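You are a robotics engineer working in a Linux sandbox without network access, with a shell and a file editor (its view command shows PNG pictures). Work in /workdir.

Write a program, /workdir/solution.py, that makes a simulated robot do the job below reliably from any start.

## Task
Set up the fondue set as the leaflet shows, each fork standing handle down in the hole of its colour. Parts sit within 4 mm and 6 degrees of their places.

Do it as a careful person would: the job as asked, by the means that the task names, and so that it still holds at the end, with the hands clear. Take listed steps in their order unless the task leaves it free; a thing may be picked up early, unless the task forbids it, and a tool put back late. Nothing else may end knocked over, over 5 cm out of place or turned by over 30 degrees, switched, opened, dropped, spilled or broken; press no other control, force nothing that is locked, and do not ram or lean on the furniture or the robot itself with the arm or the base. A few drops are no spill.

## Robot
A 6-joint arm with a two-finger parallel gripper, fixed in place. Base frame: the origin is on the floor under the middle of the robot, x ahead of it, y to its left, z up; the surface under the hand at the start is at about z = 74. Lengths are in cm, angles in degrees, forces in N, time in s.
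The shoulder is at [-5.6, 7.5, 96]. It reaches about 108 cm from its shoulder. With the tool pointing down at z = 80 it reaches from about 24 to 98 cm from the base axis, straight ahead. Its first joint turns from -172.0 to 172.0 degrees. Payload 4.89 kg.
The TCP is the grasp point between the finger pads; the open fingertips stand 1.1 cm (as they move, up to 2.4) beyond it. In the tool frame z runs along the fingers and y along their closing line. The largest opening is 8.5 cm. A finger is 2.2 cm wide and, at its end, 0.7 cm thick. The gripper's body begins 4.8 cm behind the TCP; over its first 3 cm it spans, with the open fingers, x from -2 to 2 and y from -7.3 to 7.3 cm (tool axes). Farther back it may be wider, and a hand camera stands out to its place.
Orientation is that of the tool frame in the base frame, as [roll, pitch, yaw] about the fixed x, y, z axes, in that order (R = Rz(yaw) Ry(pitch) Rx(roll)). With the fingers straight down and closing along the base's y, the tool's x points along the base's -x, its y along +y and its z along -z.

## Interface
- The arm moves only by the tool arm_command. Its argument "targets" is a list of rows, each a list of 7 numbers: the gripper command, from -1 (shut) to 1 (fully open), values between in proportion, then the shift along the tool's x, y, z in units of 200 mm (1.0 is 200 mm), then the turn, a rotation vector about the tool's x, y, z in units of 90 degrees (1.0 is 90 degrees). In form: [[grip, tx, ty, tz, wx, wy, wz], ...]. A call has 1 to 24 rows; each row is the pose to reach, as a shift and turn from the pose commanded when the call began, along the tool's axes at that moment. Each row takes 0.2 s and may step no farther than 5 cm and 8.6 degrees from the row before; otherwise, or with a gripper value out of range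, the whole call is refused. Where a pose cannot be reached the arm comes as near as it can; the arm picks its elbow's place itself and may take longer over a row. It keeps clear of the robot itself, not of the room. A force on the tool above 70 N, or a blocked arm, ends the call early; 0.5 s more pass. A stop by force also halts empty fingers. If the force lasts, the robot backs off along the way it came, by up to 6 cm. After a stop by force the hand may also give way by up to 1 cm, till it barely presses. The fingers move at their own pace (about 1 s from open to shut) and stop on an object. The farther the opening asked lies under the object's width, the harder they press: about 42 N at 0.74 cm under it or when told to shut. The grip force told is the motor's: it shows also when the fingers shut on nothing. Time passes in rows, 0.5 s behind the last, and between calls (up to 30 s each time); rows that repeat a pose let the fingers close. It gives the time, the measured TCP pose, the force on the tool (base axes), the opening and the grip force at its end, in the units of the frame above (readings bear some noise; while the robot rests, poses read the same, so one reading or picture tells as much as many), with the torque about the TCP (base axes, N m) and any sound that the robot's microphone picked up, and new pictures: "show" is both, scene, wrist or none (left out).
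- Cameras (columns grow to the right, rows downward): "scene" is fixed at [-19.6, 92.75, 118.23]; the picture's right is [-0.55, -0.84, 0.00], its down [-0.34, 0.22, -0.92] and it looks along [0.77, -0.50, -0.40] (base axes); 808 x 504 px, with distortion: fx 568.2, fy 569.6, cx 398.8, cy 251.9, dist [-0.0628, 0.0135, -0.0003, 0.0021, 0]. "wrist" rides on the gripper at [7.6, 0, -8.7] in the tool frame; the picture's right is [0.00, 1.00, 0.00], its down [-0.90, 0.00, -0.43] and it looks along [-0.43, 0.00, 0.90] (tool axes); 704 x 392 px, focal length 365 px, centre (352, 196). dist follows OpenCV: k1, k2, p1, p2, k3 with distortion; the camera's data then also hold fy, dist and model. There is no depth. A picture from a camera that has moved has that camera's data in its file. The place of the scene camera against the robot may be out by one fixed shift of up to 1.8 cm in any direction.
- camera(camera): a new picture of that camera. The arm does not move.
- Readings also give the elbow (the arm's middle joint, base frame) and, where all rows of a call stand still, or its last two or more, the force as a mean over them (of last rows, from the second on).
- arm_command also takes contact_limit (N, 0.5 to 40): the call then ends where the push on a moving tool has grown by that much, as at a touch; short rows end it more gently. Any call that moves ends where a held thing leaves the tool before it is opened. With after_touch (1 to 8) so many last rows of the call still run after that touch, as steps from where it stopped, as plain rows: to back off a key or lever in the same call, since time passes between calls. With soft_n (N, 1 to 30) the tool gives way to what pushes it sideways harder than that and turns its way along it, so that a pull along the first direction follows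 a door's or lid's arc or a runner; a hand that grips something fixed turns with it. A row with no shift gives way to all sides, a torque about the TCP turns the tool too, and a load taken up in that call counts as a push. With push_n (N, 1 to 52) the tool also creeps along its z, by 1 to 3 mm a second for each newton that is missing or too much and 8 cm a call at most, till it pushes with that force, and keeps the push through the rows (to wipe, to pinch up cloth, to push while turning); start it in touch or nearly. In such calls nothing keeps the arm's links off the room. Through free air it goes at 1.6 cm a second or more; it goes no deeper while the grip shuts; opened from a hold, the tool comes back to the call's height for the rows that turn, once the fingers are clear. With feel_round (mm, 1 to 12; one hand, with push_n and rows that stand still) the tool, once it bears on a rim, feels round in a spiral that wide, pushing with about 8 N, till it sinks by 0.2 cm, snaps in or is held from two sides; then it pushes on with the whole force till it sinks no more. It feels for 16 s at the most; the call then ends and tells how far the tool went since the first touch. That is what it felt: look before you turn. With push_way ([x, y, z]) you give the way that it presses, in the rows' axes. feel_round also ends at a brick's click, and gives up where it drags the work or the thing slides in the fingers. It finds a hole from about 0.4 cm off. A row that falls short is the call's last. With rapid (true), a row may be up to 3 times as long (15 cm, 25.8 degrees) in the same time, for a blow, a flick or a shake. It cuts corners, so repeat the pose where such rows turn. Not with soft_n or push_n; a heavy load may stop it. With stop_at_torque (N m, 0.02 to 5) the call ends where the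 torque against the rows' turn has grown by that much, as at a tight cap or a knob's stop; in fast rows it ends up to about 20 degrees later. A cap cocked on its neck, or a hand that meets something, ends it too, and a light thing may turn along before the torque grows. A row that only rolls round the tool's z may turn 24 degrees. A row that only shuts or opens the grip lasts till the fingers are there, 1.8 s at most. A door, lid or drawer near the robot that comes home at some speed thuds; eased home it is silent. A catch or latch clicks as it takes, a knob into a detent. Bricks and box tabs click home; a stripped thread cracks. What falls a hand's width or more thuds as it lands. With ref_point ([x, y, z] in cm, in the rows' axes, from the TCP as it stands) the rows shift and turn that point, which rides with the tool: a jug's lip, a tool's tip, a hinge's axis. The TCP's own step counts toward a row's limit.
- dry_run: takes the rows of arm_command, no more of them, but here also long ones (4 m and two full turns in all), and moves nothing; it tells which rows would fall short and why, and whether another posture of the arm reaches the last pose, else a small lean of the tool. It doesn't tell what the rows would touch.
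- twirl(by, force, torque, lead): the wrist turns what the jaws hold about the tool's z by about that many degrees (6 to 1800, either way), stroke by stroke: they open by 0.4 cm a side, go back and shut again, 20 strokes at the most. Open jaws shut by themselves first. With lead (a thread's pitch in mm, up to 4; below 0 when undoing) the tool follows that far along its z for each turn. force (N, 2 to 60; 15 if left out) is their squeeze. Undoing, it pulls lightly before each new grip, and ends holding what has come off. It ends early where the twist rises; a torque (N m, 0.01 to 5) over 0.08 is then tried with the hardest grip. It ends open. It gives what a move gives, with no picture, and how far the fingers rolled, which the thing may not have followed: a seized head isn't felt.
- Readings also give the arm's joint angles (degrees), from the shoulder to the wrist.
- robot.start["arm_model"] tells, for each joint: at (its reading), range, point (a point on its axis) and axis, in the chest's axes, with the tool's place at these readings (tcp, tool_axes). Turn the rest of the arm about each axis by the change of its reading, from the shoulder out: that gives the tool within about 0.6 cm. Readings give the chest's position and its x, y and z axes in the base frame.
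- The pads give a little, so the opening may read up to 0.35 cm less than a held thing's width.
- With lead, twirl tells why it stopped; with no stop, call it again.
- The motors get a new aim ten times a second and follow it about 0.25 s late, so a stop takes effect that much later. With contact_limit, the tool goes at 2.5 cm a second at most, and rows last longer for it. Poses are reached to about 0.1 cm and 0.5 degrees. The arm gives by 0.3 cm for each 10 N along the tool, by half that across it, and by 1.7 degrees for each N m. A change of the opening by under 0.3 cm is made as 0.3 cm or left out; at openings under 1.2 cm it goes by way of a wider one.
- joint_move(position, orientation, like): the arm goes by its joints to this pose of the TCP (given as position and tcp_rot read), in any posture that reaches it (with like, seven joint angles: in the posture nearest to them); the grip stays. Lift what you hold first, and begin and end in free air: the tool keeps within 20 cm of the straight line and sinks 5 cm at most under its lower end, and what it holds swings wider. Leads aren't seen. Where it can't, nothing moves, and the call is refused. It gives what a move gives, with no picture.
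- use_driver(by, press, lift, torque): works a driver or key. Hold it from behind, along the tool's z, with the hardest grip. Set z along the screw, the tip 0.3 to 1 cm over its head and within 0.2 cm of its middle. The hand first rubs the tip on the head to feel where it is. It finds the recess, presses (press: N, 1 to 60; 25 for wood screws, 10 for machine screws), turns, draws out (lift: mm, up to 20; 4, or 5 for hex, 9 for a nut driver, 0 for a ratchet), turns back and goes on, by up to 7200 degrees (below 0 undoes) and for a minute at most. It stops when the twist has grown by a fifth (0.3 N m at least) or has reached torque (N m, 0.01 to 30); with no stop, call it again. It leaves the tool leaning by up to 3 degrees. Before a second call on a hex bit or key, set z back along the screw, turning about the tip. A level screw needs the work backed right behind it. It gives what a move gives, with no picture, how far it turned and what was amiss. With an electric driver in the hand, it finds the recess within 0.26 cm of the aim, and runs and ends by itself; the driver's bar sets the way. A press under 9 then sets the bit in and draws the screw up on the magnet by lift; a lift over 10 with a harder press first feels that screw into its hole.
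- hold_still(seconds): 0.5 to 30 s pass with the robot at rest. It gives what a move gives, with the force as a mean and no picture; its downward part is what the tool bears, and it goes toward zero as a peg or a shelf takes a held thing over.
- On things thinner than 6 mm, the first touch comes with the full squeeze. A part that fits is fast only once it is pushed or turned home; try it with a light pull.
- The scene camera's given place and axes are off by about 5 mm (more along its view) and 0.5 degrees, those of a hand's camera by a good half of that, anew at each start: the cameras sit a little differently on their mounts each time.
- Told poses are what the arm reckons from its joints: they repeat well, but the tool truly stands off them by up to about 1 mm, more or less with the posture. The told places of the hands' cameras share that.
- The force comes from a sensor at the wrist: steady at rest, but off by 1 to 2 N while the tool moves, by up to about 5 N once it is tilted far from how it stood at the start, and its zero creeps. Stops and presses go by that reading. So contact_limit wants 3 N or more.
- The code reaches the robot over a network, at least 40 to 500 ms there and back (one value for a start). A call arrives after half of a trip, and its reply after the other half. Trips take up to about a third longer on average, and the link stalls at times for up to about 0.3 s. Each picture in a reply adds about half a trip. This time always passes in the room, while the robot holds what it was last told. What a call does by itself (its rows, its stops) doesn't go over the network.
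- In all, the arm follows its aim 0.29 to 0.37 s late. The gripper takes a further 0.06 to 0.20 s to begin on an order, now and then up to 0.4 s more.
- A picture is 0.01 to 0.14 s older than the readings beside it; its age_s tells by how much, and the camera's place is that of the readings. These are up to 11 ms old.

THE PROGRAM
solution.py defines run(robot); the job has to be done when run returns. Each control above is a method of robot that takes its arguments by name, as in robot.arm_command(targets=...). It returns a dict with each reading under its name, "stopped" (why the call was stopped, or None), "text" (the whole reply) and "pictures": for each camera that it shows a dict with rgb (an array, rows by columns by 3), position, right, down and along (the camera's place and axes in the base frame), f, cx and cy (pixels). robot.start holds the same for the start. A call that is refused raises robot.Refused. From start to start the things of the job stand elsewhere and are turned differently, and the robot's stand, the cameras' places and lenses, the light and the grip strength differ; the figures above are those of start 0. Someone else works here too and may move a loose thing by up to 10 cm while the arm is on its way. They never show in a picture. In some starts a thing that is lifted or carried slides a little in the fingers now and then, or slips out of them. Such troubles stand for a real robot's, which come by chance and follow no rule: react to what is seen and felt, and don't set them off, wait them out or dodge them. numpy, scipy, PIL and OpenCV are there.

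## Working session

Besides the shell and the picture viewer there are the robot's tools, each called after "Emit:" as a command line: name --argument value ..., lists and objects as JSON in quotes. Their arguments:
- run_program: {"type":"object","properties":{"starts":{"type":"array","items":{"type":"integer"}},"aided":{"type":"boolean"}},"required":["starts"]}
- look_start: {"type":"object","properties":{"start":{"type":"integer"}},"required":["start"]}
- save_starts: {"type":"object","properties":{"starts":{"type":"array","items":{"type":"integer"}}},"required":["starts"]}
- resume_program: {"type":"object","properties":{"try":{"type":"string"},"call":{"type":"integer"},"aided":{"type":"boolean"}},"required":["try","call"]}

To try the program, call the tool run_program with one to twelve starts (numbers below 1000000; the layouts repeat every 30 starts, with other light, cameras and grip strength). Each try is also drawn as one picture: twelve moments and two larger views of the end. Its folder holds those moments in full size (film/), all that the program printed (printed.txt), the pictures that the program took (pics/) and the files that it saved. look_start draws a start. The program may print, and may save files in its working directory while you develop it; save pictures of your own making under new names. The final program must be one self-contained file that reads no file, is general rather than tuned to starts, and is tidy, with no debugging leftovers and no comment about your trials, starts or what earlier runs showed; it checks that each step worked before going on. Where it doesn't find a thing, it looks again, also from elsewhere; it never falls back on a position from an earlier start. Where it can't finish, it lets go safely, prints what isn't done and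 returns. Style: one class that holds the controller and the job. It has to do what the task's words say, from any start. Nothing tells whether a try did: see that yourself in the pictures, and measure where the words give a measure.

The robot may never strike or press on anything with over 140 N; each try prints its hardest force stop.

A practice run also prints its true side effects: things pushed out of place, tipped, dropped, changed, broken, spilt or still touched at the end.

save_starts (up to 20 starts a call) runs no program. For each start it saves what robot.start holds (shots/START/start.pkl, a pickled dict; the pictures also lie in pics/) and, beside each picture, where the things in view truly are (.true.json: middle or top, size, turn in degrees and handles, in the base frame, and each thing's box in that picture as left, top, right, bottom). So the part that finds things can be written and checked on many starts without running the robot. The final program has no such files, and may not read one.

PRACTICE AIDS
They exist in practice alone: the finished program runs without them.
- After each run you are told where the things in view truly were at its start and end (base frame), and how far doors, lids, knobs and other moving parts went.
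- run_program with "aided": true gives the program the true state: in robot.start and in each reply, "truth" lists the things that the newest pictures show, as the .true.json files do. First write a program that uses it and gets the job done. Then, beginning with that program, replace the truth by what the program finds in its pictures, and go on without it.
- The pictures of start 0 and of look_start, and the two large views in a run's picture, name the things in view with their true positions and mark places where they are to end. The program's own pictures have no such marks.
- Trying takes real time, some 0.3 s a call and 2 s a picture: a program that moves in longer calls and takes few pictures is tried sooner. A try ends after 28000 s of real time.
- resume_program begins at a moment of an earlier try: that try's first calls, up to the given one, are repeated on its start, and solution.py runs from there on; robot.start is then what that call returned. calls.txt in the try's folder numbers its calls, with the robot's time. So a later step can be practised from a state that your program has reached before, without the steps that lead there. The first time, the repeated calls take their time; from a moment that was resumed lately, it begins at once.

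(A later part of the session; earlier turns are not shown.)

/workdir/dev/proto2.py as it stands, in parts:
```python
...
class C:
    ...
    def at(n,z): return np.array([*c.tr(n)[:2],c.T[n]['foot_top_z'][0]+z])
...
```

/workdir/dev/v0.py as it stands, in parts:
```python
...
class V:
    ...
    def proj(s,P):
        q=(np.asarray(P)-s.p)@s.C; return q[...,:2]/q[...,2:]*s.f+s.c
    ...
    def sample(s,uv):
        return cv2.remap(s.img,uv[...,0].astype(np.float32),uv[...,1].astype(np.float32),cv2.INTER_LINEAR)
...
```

View /tmp/a.png

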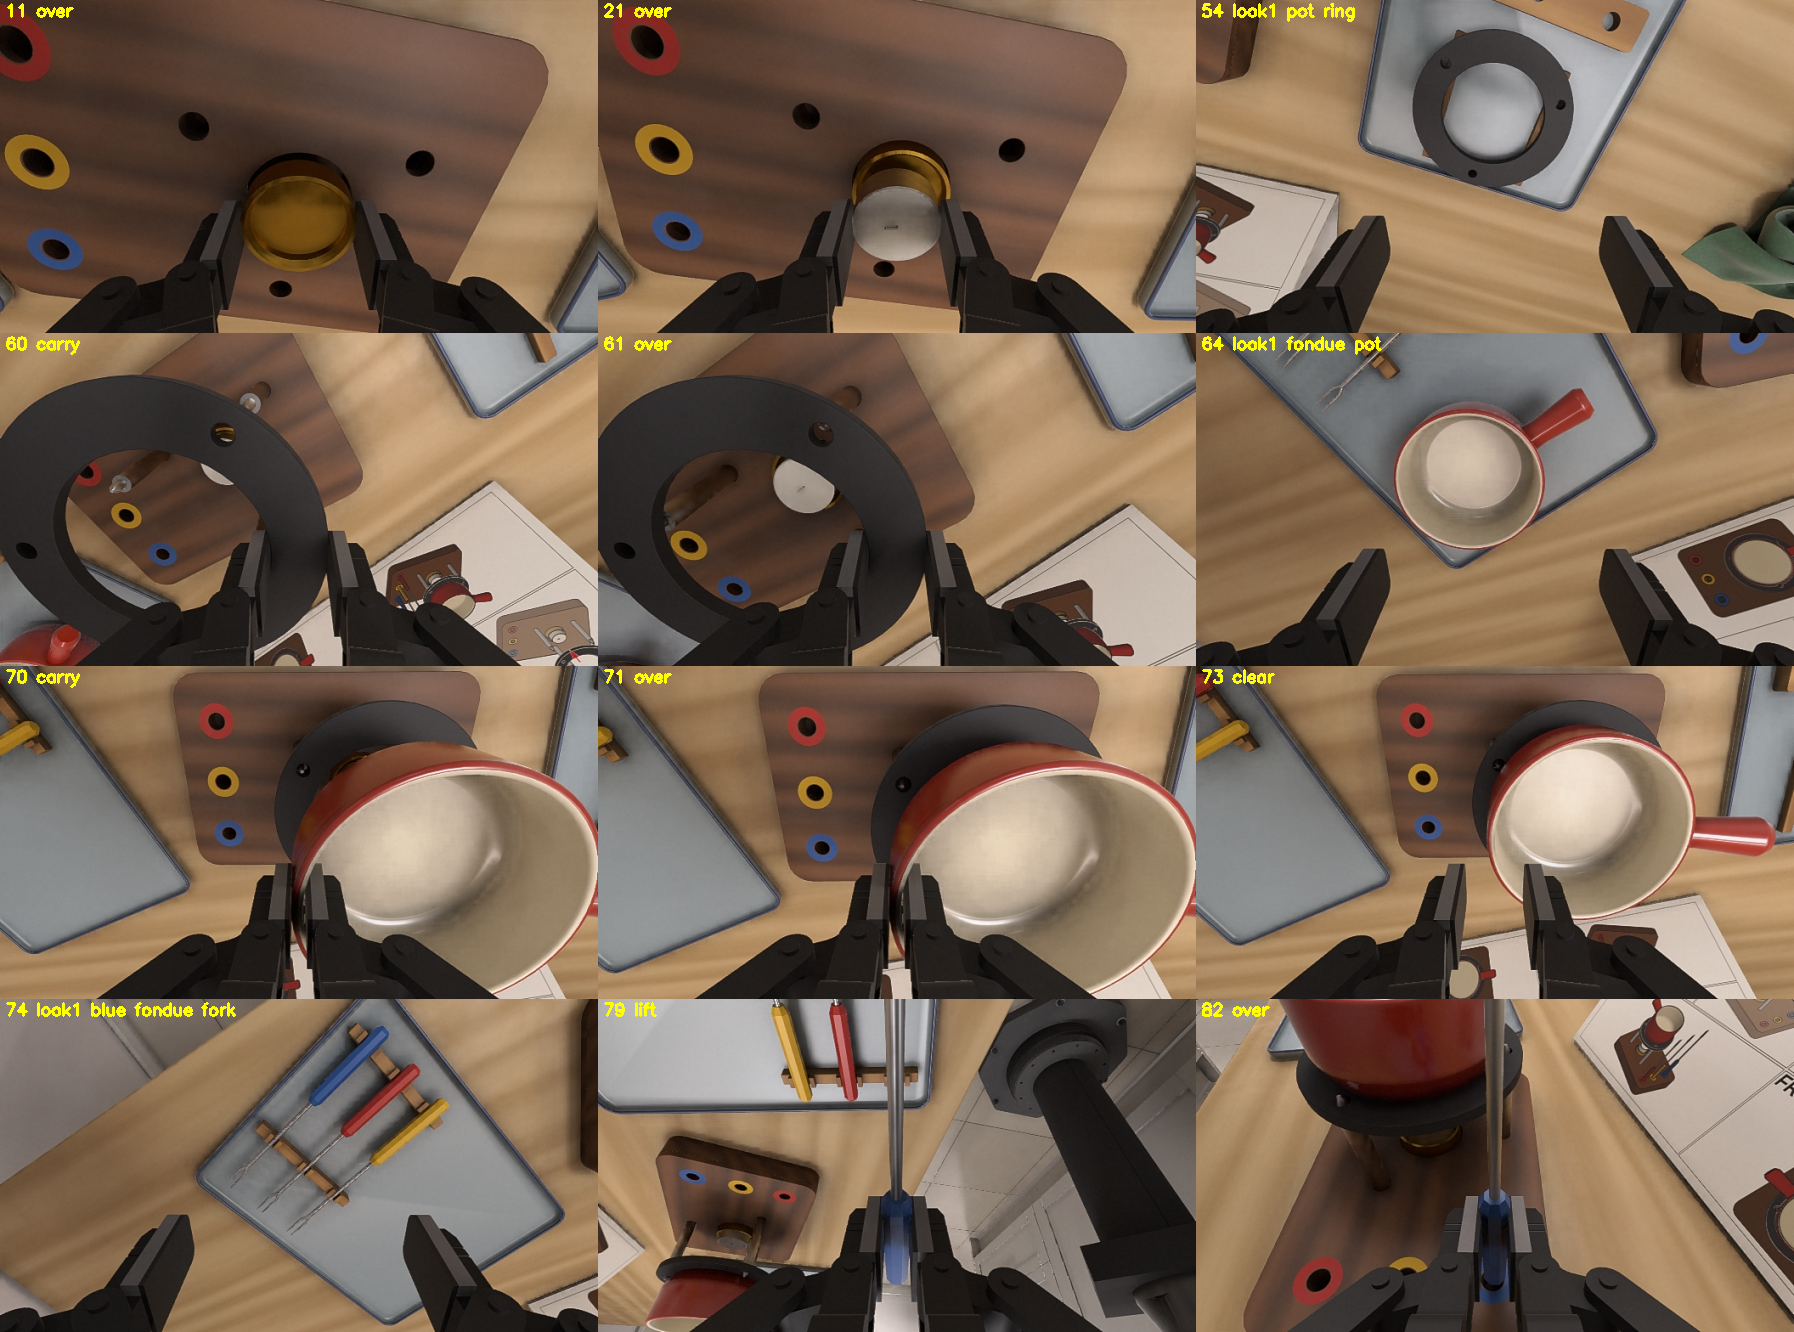

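```bash
cd /workdir; cat > dev/colours.py <<'E'
import sys,glob; sys.path.insert(0,'dev')
from v0 import *
def dirv(a): return np.array([np.cos(np.radians(a)),np.sin(np.radians(a)),0])
rows={}
for f in sorted(glob.glob('runs/00[78]*/log.pkl')):
    L=pickle.load(open(f,'rb'))
    def add(k,d,P):
        v=V(d); c=np.median(v.sample(v.proj(np.array(P)[None])).reshape(-1,3),0); lab=cv2.cvtColor((c/255).astype(np.float32)[None,None],cv2.COLOR_RGB2Lab)[0,0]
        rows.setdefault(k,[]).append([lab[0],np.hypot(*lab[1:]),np.degrees(np.arctan2(lab[2],lab[1]))%360,*c])
    def circ(c,r,z): return [[*(np.array(c[:2])+r*dirv(a)[:2]),z] for a in range(0,360,30)]
    for d in L:
        T={t['name']:t for t in d['truth']}; g=d['tag']
        if g=='wide':
            b=T['fondue board']; o=np.array(b['centre'])+8.9*dirv(b['yaw'])
            for n,y in (('rr',-5),('ry',0),('rb',5)): add(n,d,circ(o+y*dirv(b['yaw']+90),1.0,76.8))
            add('board',d,circ(b['centre'],5,76.8)); add('table',d,circ(b['centre'],15.5,74))
            lab=cv2.cvtColor(d['pictures']['wrist']['rgb'].astype(np.float32)/255,cv2.COLOR_RGB2Lab); lab=cv2.GaussianBlur(lab,(0,0),0.8)
            rows.setdefault('noise',[]).append(list(np.median(np.hypot(cv2.Sobel(lab,-1,1,0),cv2.Sobel(lab,-1,0,1))[:250].reshape(-1,3),0)/8)+[0,0,0])
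        if g.startswith('look1'):
            n=g[6:]
            if n not in T: continue
            t=T[n]; c=np.array(t['centre'])
            if n=='candle cup': add(n,d,circ(c,1.2,76)); add('tray',d,circ(c,3.6,74.4))
            if n=='tea light': add(n,d,circ(c,1.2,76.1))
            if n=='pot ring': add(n,d,circ(c,5.6,76.1))
            if n=='fondue pot': add('cream',d,circ(c+2.4*dirv(t['yaw']),3,80.8)); add('handle',d,[c-k*dirv(t['yaw'])+[0,0,1.8] for k in (5,6,7)])
            if 'fork' in n: add(n,d,[c+k*dirv(t['yaw']) for k in (3,4,5,6,7,8)])
for k,v in rows.items():
    v=np.array(v); print('%-20s'%k,len(v),'LCh min',v.min(0)[:3].round(1),'max',v.max(0)[:3].round(1),'rgb',np.median(v,0)[3:].round())
E
python dev/colours.py; cat shots/0/pics/000_scene.true.json | head -c 1500; python - <<'E'
import pickle,numpy as np
P=[pickle.load(open(f'/workdir/shots/{s}/start.pkl','rb')) for s in range(30)]
print(np.array([p['position']+p['tcp_rot'] for p in P]).round(0).T.tolist()); print(P[0].keys(), P[0]['pictures']['wrist'].keys())
E
```

```text
rr                   10 LCh min [34.3 21.5 31.6] max [48.  55.3 40.5] rgb [168.  68.  58.]
ry                   10 LCh min [43.8 26.4 68.1] max [78.8 64.  86.9] rgb [207. 161.  63.]
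rb                   10 LCh min [ 35.2   2.  278.3] max [ 48.8  33.4 341.8] rgb [ 82.  93. 140.]
board                10 LCh min [37.8 16.1 53.2] max [47.8 23.6 63.2] rgb [125.  93.  74.]
table                10 LCh min [60.1 24.8 73.5] max [74.1 33.2 84.2] rgb [188. 154. 109.]
noise                10 LCh min [0.6 0.2 0.2] max [0.7 0.3 0.4] rgb [0. 0. 0.]
candle cup           11 LCh min [ 94.5  12.6 102. ] max [ 99.   67.7 119.9] rgb [251. 252. 167.]
tray                 11 LCh min [64.9  0.   0. ] max [ 79.    4.8 181. ] rgb [176. 178. 173.]
tea light            10 LCh min [82.2  5.5 75. ] max [ 97.7  14.3 122.2] rgb [241. 239. 218.]
pot ring             10 LCh min [26.   1.1 29.5] max [ 38.3   3.7 107.6] rgb [74. 70. 67.]
cream                10 LCh min [56.7 11.2 72.7] max [90.1 18.9 92.8] rgb [210. 193. 162.]
handle               10 LCh min [34.3 38.6 31.9] max [58.4 59.1 35.7] rgb [176.  64.  52.]
blue fondue fork     10 LCh min [ 31.1  28.  278.2] max [ 44.7  34.9 282.7] rgb [ 65.  90. 141.]
yellow fondue fork   10 LCh min [60.1 49.9 79.2] max [77.3 64.5 86.6] rgb [210. 166.  60.]
red fondue fork      10 LCh min [31.7 44.  30.9] max [47.7 56.  33.7] rgb [172.  63.  56.]
{"time_s": 0.0, "things": [{"name": "fondue board", "centre": [55.6, 48.5, 75.4], "size": [24.0, 17.0, 2.8], "yaw": -39.0, "tilt": 0, "foot_top_z": [74.0, 76.8], "box": [315, 238, 433, 320]}, {"name": "stand leg", "centre": [24.2, 70.5, 79.4], "size": [1.2, 1.2, 10.0], "yaw": -36.0, "tilt": 0, "foot_top_z": [74.4, 84.4], "box": [345, 360, 359, 429]}, {"name": "stand leg", "centre": [29.1, 67.0, 79.4], "size": [1.2, 1.2, 10.0], "yaw": -36.0, "tilt": 0, "foot_top_z": [74.4, 84.4], "box": [353, 329, 364, 394]}, {"name": "stand leg", "centre": [33.9, 63.5, 79.4], "size": [1.2, 1.2, 10.0], "yaw": -36.0,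 "tilt": 0, "foot_top_z": [74.4, 84.4], "box": [359, 303, 370, 364]}, {"name": "candle cup", "centre": [20.3, 63.5, 75.2], "size": [4.8, 4.8, 1.6], "yaw": -36.0, "tilt": 0, "foot_top_z": [74.4, 76.0], "box": [406, 408, 449, 447]}, {"name": "tea light", "centre": [28.5, 57.6, 75.2], "size": [3.8, 3.8, 1.7], "yaw": -36.0, "tilt": 0, "foot_top_z": [74.4, 76.1], "box": [412, 358, 443, 388]}, {"name": "pot ring", "centre": [34.9, 75.2, 75.7], "size": [13.8, 13.8, 0.8], "yaw": -36.0, "tilt": 0, "foot_top_z": [75.3, 76.1], "box": [216, 353, 334, 432]}, {"name": "fondue pot", "centre": [80.7, 28.7, 77.6], "size": [16.2, 11.4, 6.4], "yaw": -51.0, "tilt": 0, "foot_top_z": [74.4, 80.8], "box": [375, 178, 427, 217]}, {"name": "red fondue fork", "centre": [68.5, 19.0, 76.0], "size": [1.1, 1.1, 19.2], "yaw": 131.0, "tilt": 90, "foot_top_z": [75.4, 76.6], "box": [454, 202, 477, 234]}, {"name": "ye[[26.0, -7.0, 42.0, 29.0, 12.0, 11.0, 32.0, 25.0, 41.0, 24.0, 27.0, 27.0, 50.0, 4.0, 51.0, 25.0, 41.0, 18.0, 55.0, 23.0, 60.0, 11.0, 1.0, 56.0, -0.0, 25.0, 37.0, 14.0, 29.0, 52.0], [55.0, 62.0, 28.0, 38.0, 51.0, 52.0, 52.0, 38.0, 39.0, 37.0, 56.0, 52.0, 36.0, 53.0, 34.0, 41.0, 49.0, 60.0, 10.0, 59.0, 4.0, 57.0, 64.0, 28.0, 58.0, 42.0, 24.0, 47.0, 47.0, 36.0], [102.0, 105.0, 103.0, 109.0, 106.0, 108.0, 106.0, 105.0, 105.0, 108.0, 99.0, 105.0, 109.0, 103.0, 109.0, 106.0, 103.0, 105.0, 100.0, 108.0, 104.0, 99.0, 100.0, 105.0, 101.0, 108.0, 109.0, 103.0, 103.0, 100.0], [-180.0, 180.0, -180.0, 180.0, 180.0, -180.0, -180.0, 180.0, 180.0, 180.0, 180.0, -180.0, -180.0, -180.0, 180.0, 180.0, 180.0, -180.0, 180.0, -180.0, 180.0, -180.0, 180.0, -180.0, -180.0, 180.0, 180.0, -180.0, 180.0, 180.0], [0.0, 0.0, -0.0, 0.0, 0.0, 0.0, 0.0, 0.0, 0.0, 0.0, 0.0, 0.0, 0.0, 0.0, 0.0, 0.0, 0.0, 0.0, 0.0, 0.0, 0.0, 0.0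, 0.0, 0.0, 0.0, -0.0, 0.0, 0.0, 0.0, 0.0], [-180.0, -180.0, 180.0, 180.0, -180.0, 180.0, 180.0, -180.0, 180.0, -180.0, -180.0, 180.0, -180.0, 180.0, -180.0, -180.0, -180.0, 180.0, -180.0, 180.0, 180.0, 180.0, 180.0, -180.0, 180.0, 180.0, 180.0, -180.0, -180.0, -180.0]]
dict_keys(['stopped', 'text', 'time', 'position', 'tcp_rot', 'force', 'torque', 'opening', 'finger_force', 'joint angles', 'elbow', 'chest position', 'chest axes', 'pictures', 'arm_model']) dict_keys(['position', 'right', 'down', 'along', 'f', 'cx', 'cy', 'age_s', 'rgb'])
```

```bash
cd /workdir; python - <<'E'
import pickle,numpy as np,json
o=[]
for s in range(30):
    p=pickle.load(open(f'/workdir/shots/{s}/start.pkl','rb'))['pictures']['scene']
    T={t['name']:t for f in('scene','wrist') for t in json.load(open(f'shots/{s}/pics/000_{f}.true.json'))['things']}
    e=np.array(p['position']);a=np.array(p['along']); q=e+a*(74-e[2])/a[2]; b=T['fondue board']; y=np.radians(b['yaw']); R=np.array([[np.cos(y),np.sin(y)],[-np.sin(y),np.cos(y)]])
    rel=lambda c:(R@(np.array(c[:2])-b['centre'][:2])).round().astype(int).tolist()
    print(s,b['centre'][:2],b['yaw'],'aim',rel(q),*[f"{n[:3]} {rel(T[n]['centre'])}" for n in ('candle cup','tea light','pot ring','fondue pot','blue fondue fork') if n in T])
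E
python - <<'E'
import sys; sys.path.insert(0,'/workdir/dev')
import pickle,numpy as np,cv2,glob
S={}
for f in sorted(glob.glob('/workdir/runs/008*/log.pkl')):
    for d in pickle.load(open(f,'rb')):
        if d['tag'] in('cal','wide','above tea light','above leg1','above leg2','above blue fondue fork','lift','carry','at'): S.setdefault(round(d['opening']),[]).append(d['pictures']['wrist']['rgb'].mean(2).astype(np.uint8))
ims=[]
for k in (9,6,3,1):
    a=np.percentile(S[k],90,axis=0).astype(np.uint8); ims.append(a); print(k,len(S[k]))
cv2.imwrite('/tmp/a.png',np.vstack([np.hstack([i[190:] for i in ims[:2]]),np.hstack([i[190:] for i in ims[2:]])]))
E
```

```text
0 [55.6, 48.5] -39.0 aim [14, -3] can [-37, -11] tea [-27, -10] pot [-33, 8] fon [32, 0] blu [28, -19]
1 [33.8, 50.0] -41.0 aim [31, 4] can [-36, -12] tea [-26, -11] pot [-32, 7] fon [34, 1] blu [27, -17]
2 [55.0, 56.5] -40.0 aim [33, -2] can [-38, -9] tea [-28, -11] pot [-29, 8] fon [35, 2] blu [30, -17]
3 [50.8, 45.2] -58.0 aim [31, 21] can [-30, -21] tea [-21, -17] pot [-34, -3] fon [31, 13] blu [39, -5]
4 [56.2, 46.8] -49.0 aim [7, -6] can [-39, -14] tea [-29, -15] pot [-32, 4] fon [28, 5] blu [30, -15]
5 [41.0, 48.0] -58.0 aim [24, 42] can [-33, -21] tea [-24, -17] pot [-35, -2] fon [29, 11] blu [38, -6]
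6 [62.6, 47.4] -31.0 aim [12, -8] can [-38, -2] tea [-29, -5] pot [-28, 13] fon [29, -4] blu [25, -23]
7 [43.1, 47.1] -35.0 aim [12, -1] can [-42, -3] tea [-33, -7] pot [-32, 12] fon [31, -2] blu [30, -22]
8 [55.6, 47.0] -16.0 aim [8, -1] can [-39, 8] tea [-30, 4] pot [-27, 23] fon [31, -10] blu [21, -26]
9 [52.1, 45.6] -68.0 aim [17, 10] can [-27, -26] tea [-19, -21] pot [-33, -8] fon [27, 15] blu [37, -2]
10 [43.7, 44.1] -39.0 aim [-15, 21] can [-37, -7] tea [-27, -8] pot [-31, 11] fon [32, 2] blu [28, -17]
11 [57.5, 52.2] -55.0 aim [21, 3] can [-34, -19] tea [-24, -17] pot [-32, 0] fon [28, 10] blu [36, -8]
12 [48.0, 48.3] -37.0 aim [8, -1] can [-37, -6] tea [-27, -7] pot [-31, 12] fon [34, 1] blu [26, -17]
13 [54.3, 47.1] -61.0 aim [10, -1] can [-33, -20] tea [-23, -18] pot [-32, -1] fon [31, 16] blu [31, -4]
14 [42.3, 47.3] -67.0 aim [8, 0] can [-32, -26] tea [-22, -23] pot [-32, -7] fon [25, 14] blu [33, -4]
15 [53.6, 44.3] -60.0 aim [43, 34] can [-33, -23] tea [-24, -18] pot [-36, -4] fon [31, 12] blu [35, -7]
16 [49.5, 48.2] -26.0 aim [4, -6] can [-38, 0] tea [-28, -2] pot [-30, 17] fon [29, -8] blu [25, -27]
17 [44.1, 37.0] -43.0 aim [29, 7] can [-36, -11] tea [-27, -8] pot [-36, 8] fon [33, 5] blu [33, -15]
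18 [48.3, 33.0] -78.0 aim [10, 6] can [-23, -30] tea [-15, -24] pot [-30, -13] fon [23, 23] blu [31, 5]
19 [43.6, 51.8] -54.0 aim [19, 16] can [-36, -16] tea [-26, -15] pot [-34, 2] fon [34, 12] blu [33, -8]
20 [47.6, 39.8] -16.0 aim [34, 11] can [-37, 8] tea [-28, 5] pot [-26, 23] fon [29, -9] blu [19, -25]
21 [47.4, 49.4] -51.0 aim [-19, 19] can [-36, -13] tea [-26, -15] pot [-28, 3] fon [33, 10] blu [33, -10]
22 [52.2, 45.7] -44.0 aim [16, 1] can [-31, -14] tea [-22, -10] pot [-33, 5] fon [35, 4] blu [27, -14]
23 [52.0, 38.8] -42.0 aim [25, 2] can [-41, -8] tea [-32, -13] pot [-28, 6] fon [34, 1] blu [26, -17]
24 [36.8, 45.1] -53.0 aim [14, 0] can [-33, -16] tea [-23, -13] pot [-34, 2] fon [32, 10] blu [33, -10]
25 [47.6, 54.4] -42.0 aim [33, 8] can [-39, -9] tea [-29, -9] pot [-33, 9] fon [34, 5] blu [31, -14]
26 [47.1, 41.1] -44.0 aim [34, -4] can [-35, -11] tea [-25, -11] pot [-31, 7] fon [31, 4] blu [34, -15]
27 [46.6, 51.4] -40.0 aim [15, 1] can [-41, -9] tea [-31, -12] pot [-32, 7] fon [28, 1] blu [27, -18]
28 [45.6, 50.9] -49.0 aim [11, -3] can [-40, -11] tea [-31, -15] pot [-29, 4] fon [31, 5] blu [32, -15]
29 [48.7, 40.3] -65.0 aim [29, 26] can [-29, -24] tea [-20, -20] pot [-33, -6] fon [27, 16] blu [34, -2]
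9 32
6 20
3 122
1 140
```

View /tmp/a.png

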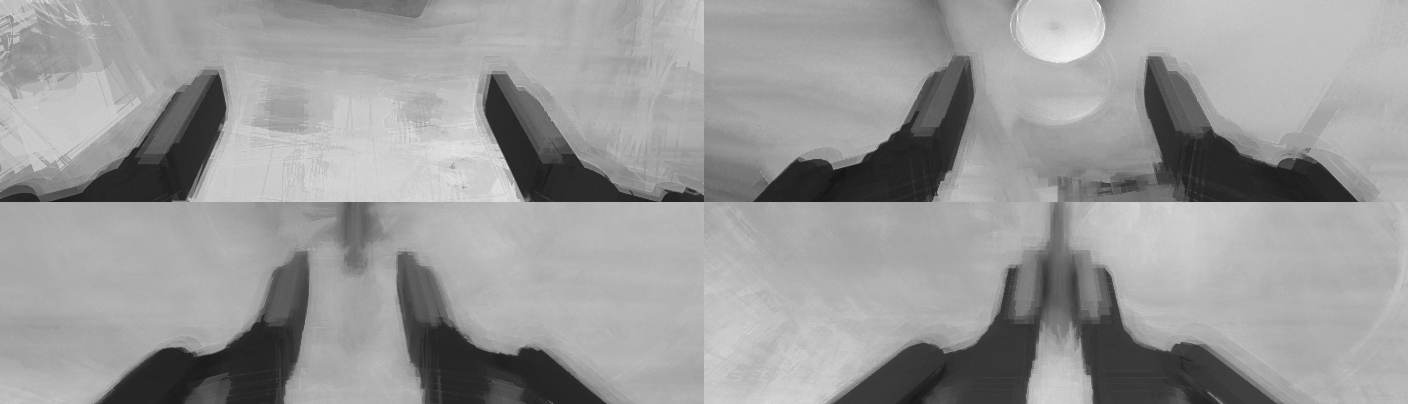

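```bash
mkdir -p /workdir/src; cd /workdir; cat > src/a_head.py <<'E'
"""Sets up a fondue set: candle cup, tea light, three legs, ring, pot and three forks.

Things are found by fitting their outlines to the pictures of the wrist camera. A pose is a
4 x 4 matrix; a part's origin is the middle of its foot and its z is its axis. Units: cm, degrees.
"""
from types import SimpleNamespace

import cv2
import numpy as np
from scipy.optimize import least_squares
from scipy.spatial.transform import Rotation

UP = np.array([0.0, 0.0, 1.0])


# ---------------------------------------------------------------- geometry

def frame(shift=(0, 0, 0), turn=(0, 0, 0)):
    """The pose, or stack of poses, with this shift and rotation vector."""
    shift, turn = np.broadcast_arrays(np.asarray(shift, float), np.asarray(turn, float))
    pose = np.zeros(shift.shape[:-1] + (4, 4))
    turn = Rotation.from_rotvec(np.radians(turn).reshape(-1, 3)).as_matrix()
    pose[..., :3, :3] = turn.reshape(shift.shape[:-1] + (3, 3))
    pose[..., :3, 3], pose[..., 3, 3] = shift, 1
    return pose


def inverse(pose):
    return np.linalg.inv(pose)


def apply(pose, points):
    return np.asarray(points) @ np.swapaxes(pose[..., :3, :3], -1, -2) + pose[..., None, :3, 3]


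def heading(yaw):
    yaw = np.radians(yaw)
    return np.stack([np.cos(yaw), np.sin(yaw), 0 * yaw], -1)


def bearing(vector):
    return np.degrees(np.arctan2(vector[1], vector[0]))


def wrap(angle, period=360):
    return (angle + period / 2) % period - period / 2


def unit(vectors):
    return vectors / (np.linalg.norm(vectors, axis=-1, keepdims=True) + 1e-9)


def lean(pose):
    """The angle between a pose's z and the vertical."""
    return np.degrees(np.arccos(np.clip(pose[2, 2], -1, 1)))


def gap(a, b):
    """The distance between the origins of two poses, seen from above."""
    return np.linalg.norm(a[:2, 3] - b[:2, 3])


def fingertip(opening):
    """How far the fingertips stand beyond the TCP; they swing on an arc."""
    return np.sqrt(5.67 ** 2 - (opening / 2 - 0.55) ** 2) - 3.2


# ---------------------------------------------------------------- the parts
# An outline is a table with one row for each edge point: centre (3), radius, angle round the
# axis, kind, and the slope of a wall.

FLAT, TOP, FOOT, COLLAR, WALL = range(5)


def circle(radius, z, kind=FLAT, at=(0, 0), count=None):
    count = count or int(np.clip(14 * radius, 12, 48))
    return [(at[0], at[1], z, radius, 360 * k / count, kind, 0) for k in range(count)]


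def wall(radius, low, high, count=4):
    return [(0, 0, z, radius, side, WALL, 0) for z in np.linspace(low, high, count) for side in (-1, 1)]


def patch(colour, radius, z, at=(0, 0), count=8):
    """Points round a circle that show this colour."""
    return [(colour, np.array([at[0], at[1], z]) + radius * heading(np.arange(count) * 360 / count))]


def stripe(colour, start, end, count=6):
    """Points along a line that show this colour."""
    return [(colour, np.linspace(start, end, count))]


def shape(outline, colours, period=0):
    """period: the turn about its axis after which the part looks the same; 0 if it is round."""
    return SimpleNamespace(outline=np.array(outline, float), colours=colours, period=period)


BOARD_THICKNESS, TRAY_FLOOR, RECESS_DEPTH, HOLE_DEPTH = 2.8, 0.4, 0.6, 2.2
LEG_HOLES = [5.8 * heading(angle)[:2] for angle in (90, 210, 330)]
FORK_HOLES = {"blue": (11.8, 5.0), "yellow": (11.8, 0.0), "red": (11.8, -5.0)}

# The board's origin is the middle of the recess, level with the top; x points to the fork holes.
BOARD = shape(
    sum((circle(1.355, 0, at=at, count=24) + circle(0.64, 0, at=at) for at in FORK_HOLES.values()), [])
    + sum((circle(0.635, 0, at=at, count=16) for at in LEG_HOLES), []),
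    sum((patch(colour, 1.0, 0, at) for colour, at in FORK_HOLES.items()), []), period=360)
CUP = shape(circle(2.4, 1.6, TOP) + circle(2.4, 0, FOOT) + wall(2.4, 0.4, 1.2, 2),
            patch("brass", 2.2, 1.6) + patch("brass", 1.2, 1.0))
TEA_LIGHT = shape(circle(1.9, 1.7, TOP, count=36) + circle(1.9, 0, FOOT, count=16), patch("pale", 1.2, 1.7))
LEG_TOP = circle(0.6, 8.8, TOP) + wall(0.3, 9.1, 9.5, 2)
LEG = shape(LEG_TOP + wall(0.6, 0.5, 8.4, 10) + circle(0.6, 0.1, FOOT, count=16), [])
STANDING_LEG = shape(LEG_TOP + wall(0.6, 2.4, 8.4, 8) + circle(0.62, 1.6, COLLAR), [])
RING = shape(
    circle(6.9, 0.8, TOP) + circle(4.45, 0.8) + circle(6.9, 0, FOOT, count=24)
    + sum((circle(0.425, 0.8, at=at) for at in LEG_HOLES), []),
    patch("dark", 5.0, 0.8, count=12) + patch("dark", 6.5, 0.8, count=12), period=120)
POT = shape(circle(5.47, 6.15, count=64), patch("cream", 4.6, 6.0, count=12), period=0)
FORKS = {colour: shape(wall(0.6, 0.8, 7.4, 8) + wall(0.15, 9, 15, 4), stripe(colour, (0, 0, 0.6), (0, 0, 7.6)))
         for colour in FORK_HOLES}
E
cat > src/b_vision.py <<'E'


# ---------------------------------------------------------------- pictures

def colour_maps(lab):
    """For each colour name, how well (0 to 1) each pixel shows it."""
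    light, chroma = lab[..., 0], np.hypot(lab[..., 1], lab[..., 2])
    hue = np.degrees(np.arctan2(lab[..., 2], lab[..., 1]))
    purity = chroma / (light + 16)

    def ramp(value, none, full):
        return np.clip((value - none) / (full - none), 0, 1)

    def near(centre, width):
        return ramp(abs(wrap(hue - centre)), width + 10, width)

    return {
        "red": near(32, 10) * ramp(purity, 0.4, 0.6),
        "yellow": near(83, 12) * ramp(purity, 0.47, 0.6),
        "blue": near(280, 20) * ramp(purity, 0.15, 0.3),
        "brass": near(88, 22) * np.maximum(ramp(purity, 0.42, 0.55), ramp(light, 88, 95)),
        "pale": ramp(light, 45, 65) * ramp(purity, 0.3, 0.2),
        "cream": ramp(light, 30, 45) * ramp(purity, 0.42, 0.3) * near(85, 25),
        "dark": ramp(light, 52, 42) * ramp(chroma, 12, 7),
    }


def make_view(picture, camera, tool, opening):
    """Prepares a picture: its colours, its edges by direction, and the pixels that no finger hides."""
    lab = cv2.cvtColor(picture["rgb"].astype(np.float32) / 255, cv2.COLOR_RGB2Lab)
    lab = cv2.GaussianBlur(lab, (0, 0), 0.7)
    across, down = cv2.Sobel(lab, -1, 1, 0) / 8, cv2.Sobel(lab, -1, 0, 1) / 8
    power = (across ** 2 + down ** 2).sum(2)
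    noise = np.sqrt(np.median(power))
    edges = np.dstack([(across ** 2 - down ** 2).sum(2), 2 * (across * down).sum(2)])
    edges /= (power + (2.5 * noise) ** 2)[..., None]
    view = SimpleNamespace(
        camera=camera, tool=tool, f=picture["f"], centre=np.array([picture["cx"], picture["cy"]]),
        lab=lab, noise=noise, colours=colour_maps(lab), free=np.ones(lab.shape[:2], np.float32),
        edges=[edges, cv2.GaussianBlur(edges, (0, 0), 1.5) * 1.5])
    pad = [(x, y, z) for x in (-1.1, 1.1) for y, z in ((0, 0), (0.75, 0), (1.3, -2), (1.5, -4), (0, -6))]
    link = [(1.3, 1.0, -3.6), (1.5, 3.4, -3.7), (1.5, 5.5, -7), (-1, 0, -7)]
    for side in (-1, 1):
        for body in (pad, link):
            corners = (np.array(body) + (0, opening / 2, fingertip(opening))) * (1, side, 1)
            hull = cv2.convexHull(project(view, apply(tool, corners)).round().astype(np.int32))
            cv2.fillConvexPoly(view.free, hull, 0)
    view.free = cv2.erode(view.free, np.ones((5, 5)), borderValue=0)
    return view


def project(view, points):
    local = (points - view.camera[:3, 3]) @ view.camera[:3, :3]
    return local[..., :2] / np.maximum(local[..., 2:], 1e-3) * view.f + view.centre


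def sample(image, pixels):
    """The image's values at these pixels; 0 outside."""
    flat = np.clip(pixels.reshape(-1, 2), -9, 9999).astype(np.float32)
    rows = np.resize(flat, (len(flat) // 1000 + 1, 1000, 2))
    values = cv2.remap(image, rows, None, cv2.INTER_LINEAR)
    return values.reshape(rows.size // 2, -1)[:len(flat)].reshape(pixels.shape[:-1] + image.shape[2:])


def trace(view, part, poses):
    """A part's outline in a picture: pixels, unit normals, and which points face the camera."""
    centre, (radius, angle, kind) = part.outline[:, :3], part.outline[:, 3:6].T
    eye = np.einsum("...ji,...j->...i", poses[..., :3, :3], view.camera[:3, 3] - poses[..., :3, 3])
    eye = eye[..., None, :] - centre
    graze = np.arccos(np.clip(radius / (np.hypot(eye[..., 0], eye[..., 1]) + 1e-9), 0, 1))
    side = kind == WALL
    out = heading(np.where(side, np.degrees(np.arctan2(eye[..., 1], eye[..., 0]) + angle * graze), angle))
    along = np.where(side[:, None], UP, np.cross(UP, out))
    above, beside = eye[..., 2] > 0, (out * eye).sum(-1) > radius
    facing = np.where(side, graze > 0, (above & (kind <= TOP)) | (~above & (kind == FOOT)) | (beside & (kind != FLAT)))
    points = centre + radius[:, None] * out
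    pixels = project(view, apply(poses, points))
    tangent = unit(project(view, apply(poses, points + 0.01 * along)) - pixels)
    return pixels, tangent[..., ::-1] * (1, -1), facing


def edge_match(view, part, poses, coarse=False):
    """How well the picture's edges follow the outline (up to 1), and the share of it in sight."""
    pixels, normals, facing = trace(view, part, poses)
    seen = facing * (sample(view.free, pixels) > 0.5)
    edges = sample(view.edges[coarse], pixels)
    x, y = normals[..., 0], normals[..., 1]
    match = edges[..., 0] * (x * x - y * y) + edges[..., 1] * 2 * x * y
    full = facing.sum(-1) + 1e-9
    return (match * seen).sum(-1) / np.maximum(seen.sum(-1), 0.4 * full), seen.sum(-1) / full


def colour_match(view, part, poses):
    """How well the part's colours show (0 to 1), where they are in sight."""
    if not part.colours:
        return np.ones(poses.shape[:-2])
    shown = seen = total = 0
    for colour, points in part.colours:
        pixels = project(view, apply(poses, points))
        free = sample(view.free, pixels)
        shown = shown + (sample(view.colours[colour], pixels) * free).sum(-1)
        seen, total = seen + free.sum(-1), total + len(points)
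    return shown / np.maximum(seen, 0.4 * total)


def match(view, part, poses, coarse=False):
    return edge_match(view, part, poses, coarse)[0] * (0.25 + 0.75 * colour_match(view, part, poses))


def nearest_edges(view, part, pose, reach):
    """The edge next to each outline point: which points have one, its pixel, normal and weight."""
    pixels, normals, facing = trace(view, part, pose)
    steps = np.arange(-reach - 1.5, reach + 2, 0.5)
    lines = pixels[:, None] + steps[:, None] * normals[:, None]
    profile = sample(view.lab, lines)
    slope = np.linalg.norm(profile[:, 2:] - profile[:, :-2], axis=2)
    left, middle, right = slope[:, :-2], slope[:, 1:-1], slope[:, 2:]
    strength = middle / (middle + 5 * view.noise)
    peaks = (middle > left) & (middle >= right) & (middle > 1.5 * view.noise)
    merit = peaks * strength * np.exp(-0.5 * (steps[2:-2] / (0.6 * reach)) ** 2)
    best = np.arange(len(pixels)), merit.argmax(1)
    curve = np.minimum((left - 2 * middle + right)[best], -1e-6)
    offset = steps[2:-2][best[1]] + 0.25 * (left - right)[best] / curve
    found = pixels + offset[:, None] * normals
    good = facing & (merit[best] > 0) & (sample(view.free, pixels) > 0.5) & (sample(view.free, found) > 0.5)
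    return good, found[good], normals[good], strength[best][good]


def misfit(view, part, pose, edges):
    good, found, normals, weight = edges
    return ((trace(view, part, pose)[0][good] - found) * normals).sum(1) * weight


def nudge(pose, change, axes=None):
    """The pose after a small shift and turn (six numbers) in these axes, else in its own."""
    step = frame(change[..., :3], change[..., 3:])
    return pose @ step if axes is None else axes @ step @ inverse(axes) @ pose


def fit(views, part, pose, spread, axes=None, start=np.zeros(6), reaches=(4, 2.5, 1.5)):
    """Draws a pose onto the edges; spread tells how far each of its six numbers may be off."""
    x = start / spread
    for reach in reaches:
        edges = [nearest_edges(view, part, nudge(pose, x * spread, axes), reach) for view in views]

        def errors(x):
            moved = nudge(pose, x * spread, axes)
            pixels = np.concatenate([misfit(v, part, moved, e) for v, e in zip(views, edges)]) / (0.2 * reach)
            return np.r_[np.sign(pixels) * np.sqrt(np.log1p(pixels ** 2)), x]

        x = least_squares(errors, x, max_nfev=8).x
    return nudge(pose, x * spread, axes)


def search(views, part, pose, spread, axes=None):
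    """Like fit, for a pose that may be off by many pixels: tries ever closer clouds of poses first."""
    random = np.random.default_rng(0)
    best = np.zeros((1, 6))
    for scale, count in ((1, 1500), (0.4, 600), (0.15, 400), (0.06, 300)):
        cloud = np.r_[best, best[random.integers(len(best), size=count)] + scale * random.normal(size=(count, 6))]
        poses = nudge(pose, cloud * spread, axes)
        merit = np.mean([match(view, part, poses, scale > 0.2) for view in views], 0) - 0.003 * (cloud ** 2).sum(1)
        best = cloud[np.argsort(-merit)[:15]]
    return fit(views, part, pose, spread, axes, best[0] * spread, (2.5, 1.5))
E
cat > dev/lib.py <<'E'
import pickle,glob,time,sys
exec(open('/workdir/src/a_head.py').read()+open('/workdir/src/b_vision.py').read())
np.set_printoptions(precision=2,suppress=True,linewidth=200)
def told(d):
    w=d['pictures']['wrist']; T=np.eye(4); T[:3,:3]=Rotation.from_matrix(np.stack([w['right'],w['down'],w['along']],1)).as_matrix(); T[:3,3]=w['position']
    H=np.eye(4); H[:3,:3]=Rotation.from_euler('xyz',d['tcp_rot'],degrees=True).as_matrix(); H[:3,3]=d['position']; return T,H
def mk(d,mount=np.eye(4),off=np.zeros(3)):
    T,H=told(d); T[:3,3]-=off; return make_view(d['pictures']['wrist'],T@mount,H,d['opening'])
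def draw(d,v,items,sc=1,crop=None):
    a=cv2.resize(d['pictures']['wrist']['rgb'][...,::-1],None,fx=sc,fy=sc,interpolation=cv2.INTER_CUBIC).copy()
    for part,pose,col in items:
        px,n,f=trace(v,part,pose)
        for p,ok in zip(px[f],sample(v.free,px[f])):
            cv2.circle(a,tuple(((p+.5)*sc-.5).round().astype(int).tolist()),1,col if ok>.5 else (255,0,255),-1)
    if crop is not None:
        c=(np.array(crop[:2])*sc).astype(int); h=int(crop[2]*sc); a=cv2.copyMakeBorder(a,2*h,2*h,2*h,2*h,0)[c[1]+h:c[1]+3*h,c[0]+h:c[0]+3*h]
    return a
def sheet(ims,cols,f='/tmp/a.png'):
    ims=list(ims)
    while len(ims)%cols: ims.append(ims[0]*0)
    cv2.imwrite(f,np.vstack([np.hstack(ims[i:i+cols]) for i in range(0,len(ims),cols)]))
def truth(d,name,near=None):
    ts=[t for t in d['truth'] if t['name']==name]
    if not ts: return None
    t=min(ts,key=lambda t:np.linalg.norm(np.array(t['centre'][:2])-(d['position'][:2] if near is None else near[:2])))
    c=np.array(t['centre'],float); y=t['yaw']
    if 'board' in name: return frame(c-2.9*heading(y)+1.4*UP,(0,0,y))
    if 'fork' in name and t['tilt']>45: return frame(c+9.6*heading(y),(0,0,y))@frame(turn=(0,-90,0))
    if name=='fondue pot': c=c+2.4*heading(y)
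    return frame(c-t['size'][2]/2*UP,(0,0,y))
MOUNT=np.array([7.63,0,-8.674])
def calib(L):
    off=np.mean([told(d)[0][:3,3]-apply(told(d)[1],MOUNT)[0] for d in L[:4]],0)
    vs=[mk(d,off=off) for d in L[:4]]; cams=[v.camera for v in vs]
    B=truth(L[0],'fondue board'); own=[search([v],BOARD,B,np.array([.5,.5,.4,.3,.3,1.])) for v in vs]
    sp=np.array([1,1,.5,.05,.05,2,.3,.3,.3,.6,.6,.6]); x=np.zeros(12)
    for reach in (1.5,2.5,1.5):
        E=[nearest_edges(v,BOARD,o,reach) for v,o in zip(vs,own)]
        def err(x):
            for v,c in zip(vs,cams): v.camera=nudge(c,(x*sp)[6:])
            e=np.concatenate([misfit(v,BOARD,nudge(B,(x*sp)[:6]),e) for v,e in zip(vs,E)])/.3
            return np.r_[np.sign(e)*np.sqrt(np.log1p(e*e)),x]
        r=least_squares(err,x); x=r.x; err(x); own=[nudge(B,(x*sp)[:6])]*4
    return nudge(np.eye(4),(x*sp)[6:]),off,own[0],x*sp,np.median(abs(r.fun))*.3,[match(v,BOARD,own[0]) for v in vs]
E
cat > dev/t1.py <<'E'
exec(open('dev/lib.py').read())
C={}
for f in sorted(glob.glob('runs/008*/log.pkl')):
    L=pickle.load(open(f,'rb')); t=time.time(); m,off,B,x,e,q=calib(L); C[f]=(m,off,B); print(f[9:17],x,off,'%.2f'%e,np.array(q),'%.1fs'%(time.time()-t))
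pickle.dump(C,open('dev/cal.pkl','wb'))
ims=[]
for i in (1,7,31,61):
    v=mk(L[i],m,off); a=draw(L[i],v,[(BOARD,B,(0,255,0))]); a[v.free<.5,2]=160; ims.append(a)
sheet(ims,2)
E
python dev/t1.py
```

```text
start11/ [ 0.04 -0.03 -0.2   0.01 -0.09  0.18 -0.03 -0.06 -0.17 -0.18  0.22 -0.13] [-0.08  0.03 -0.02] 0.10 [0.97 0.98 0.98 0.19] 1.5s
start12/ [-0.14  0.09 -0.13  0.01 -0.06 -0.06 -0.12  0.07 -0.33 -0.23  0.05 -0.07] [ 0.05 -0.06 -0.03] 0.16 [0.97 0.98 0.99 0.19] 1.4s
start13/ [-0.07 -0.08 -0.14 -0.01 -0.11 -0.06 -0.2   0.2  -0.02 -0.17  0.61 -0.58] [ 0.07 -0.04 -0.02] 0.14 [0.97 0.98 0.99 0.21] 1.2s
start14/ [-0.1  -0.02 -0.03  0.03 -0.09 -0.51  0.07 -0.43 -0.1  -0.31 -0.12  0.3 ] [ 0.04 -0.13 -0.03] 0.11 [0.97 0.98 0.99 0.55] 1.1s
start15/ [ 0.05  0.17  0.29  0.07 -0.08  0.38 -0.37  0.15 -0.57 -0.14  0.27 -0.4 ] [-0.02 -0.08 -0.03] 0.16 [0.95 0.96 0.97 0.2 ] 1.1s
start16/ [-0.12 -0.12 -0.2  -0.03 -0.1   0.21 -0.09 -0.24  0.73 -0.41  0.68 -0.37] [-0.08 -0.05 -0.02] 0.18 [0.96 0.97 0.97 0.22] 1.2s
start17/ [-0.09  0.03 -0.21  0.01 -0.06 -0.34 -0.27 -0.06  0.27  0.29  0.26  0.09] [ 0.05  0.1  -0.01] 0.14 [0.96 0.97 0.97 0.19] 1.3s
start5/l [-0.04 -0.09  0.06  0.02 -0.12 -0.31  0.09 -0.18 -0.17  0.03  0.03 -0.22] [ 0.07  0.01 -0.03] 0.16 [0.97 0.98 0.98 0.21] 1.3s
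start7/l [-0.18 -0.02 -0.15 -0.01 -0.1  -0.57 -0.03 -0.31 -0.31 -0.15 -0.01 -0.19] [ 0.02  0.11 -0.04] 0.11 [0.97 0.98 0.98 0.2 ] 1.2s
start9/l [-0.08  0.05  0.08  0.03 -0.04 -0.13 -0.31 -0.01  0.46  0.24  0.4   0.03] [-0.09  0.06 -0.03] 0.16 [0.97 0.98 0.98 0.55] 1.3s
```

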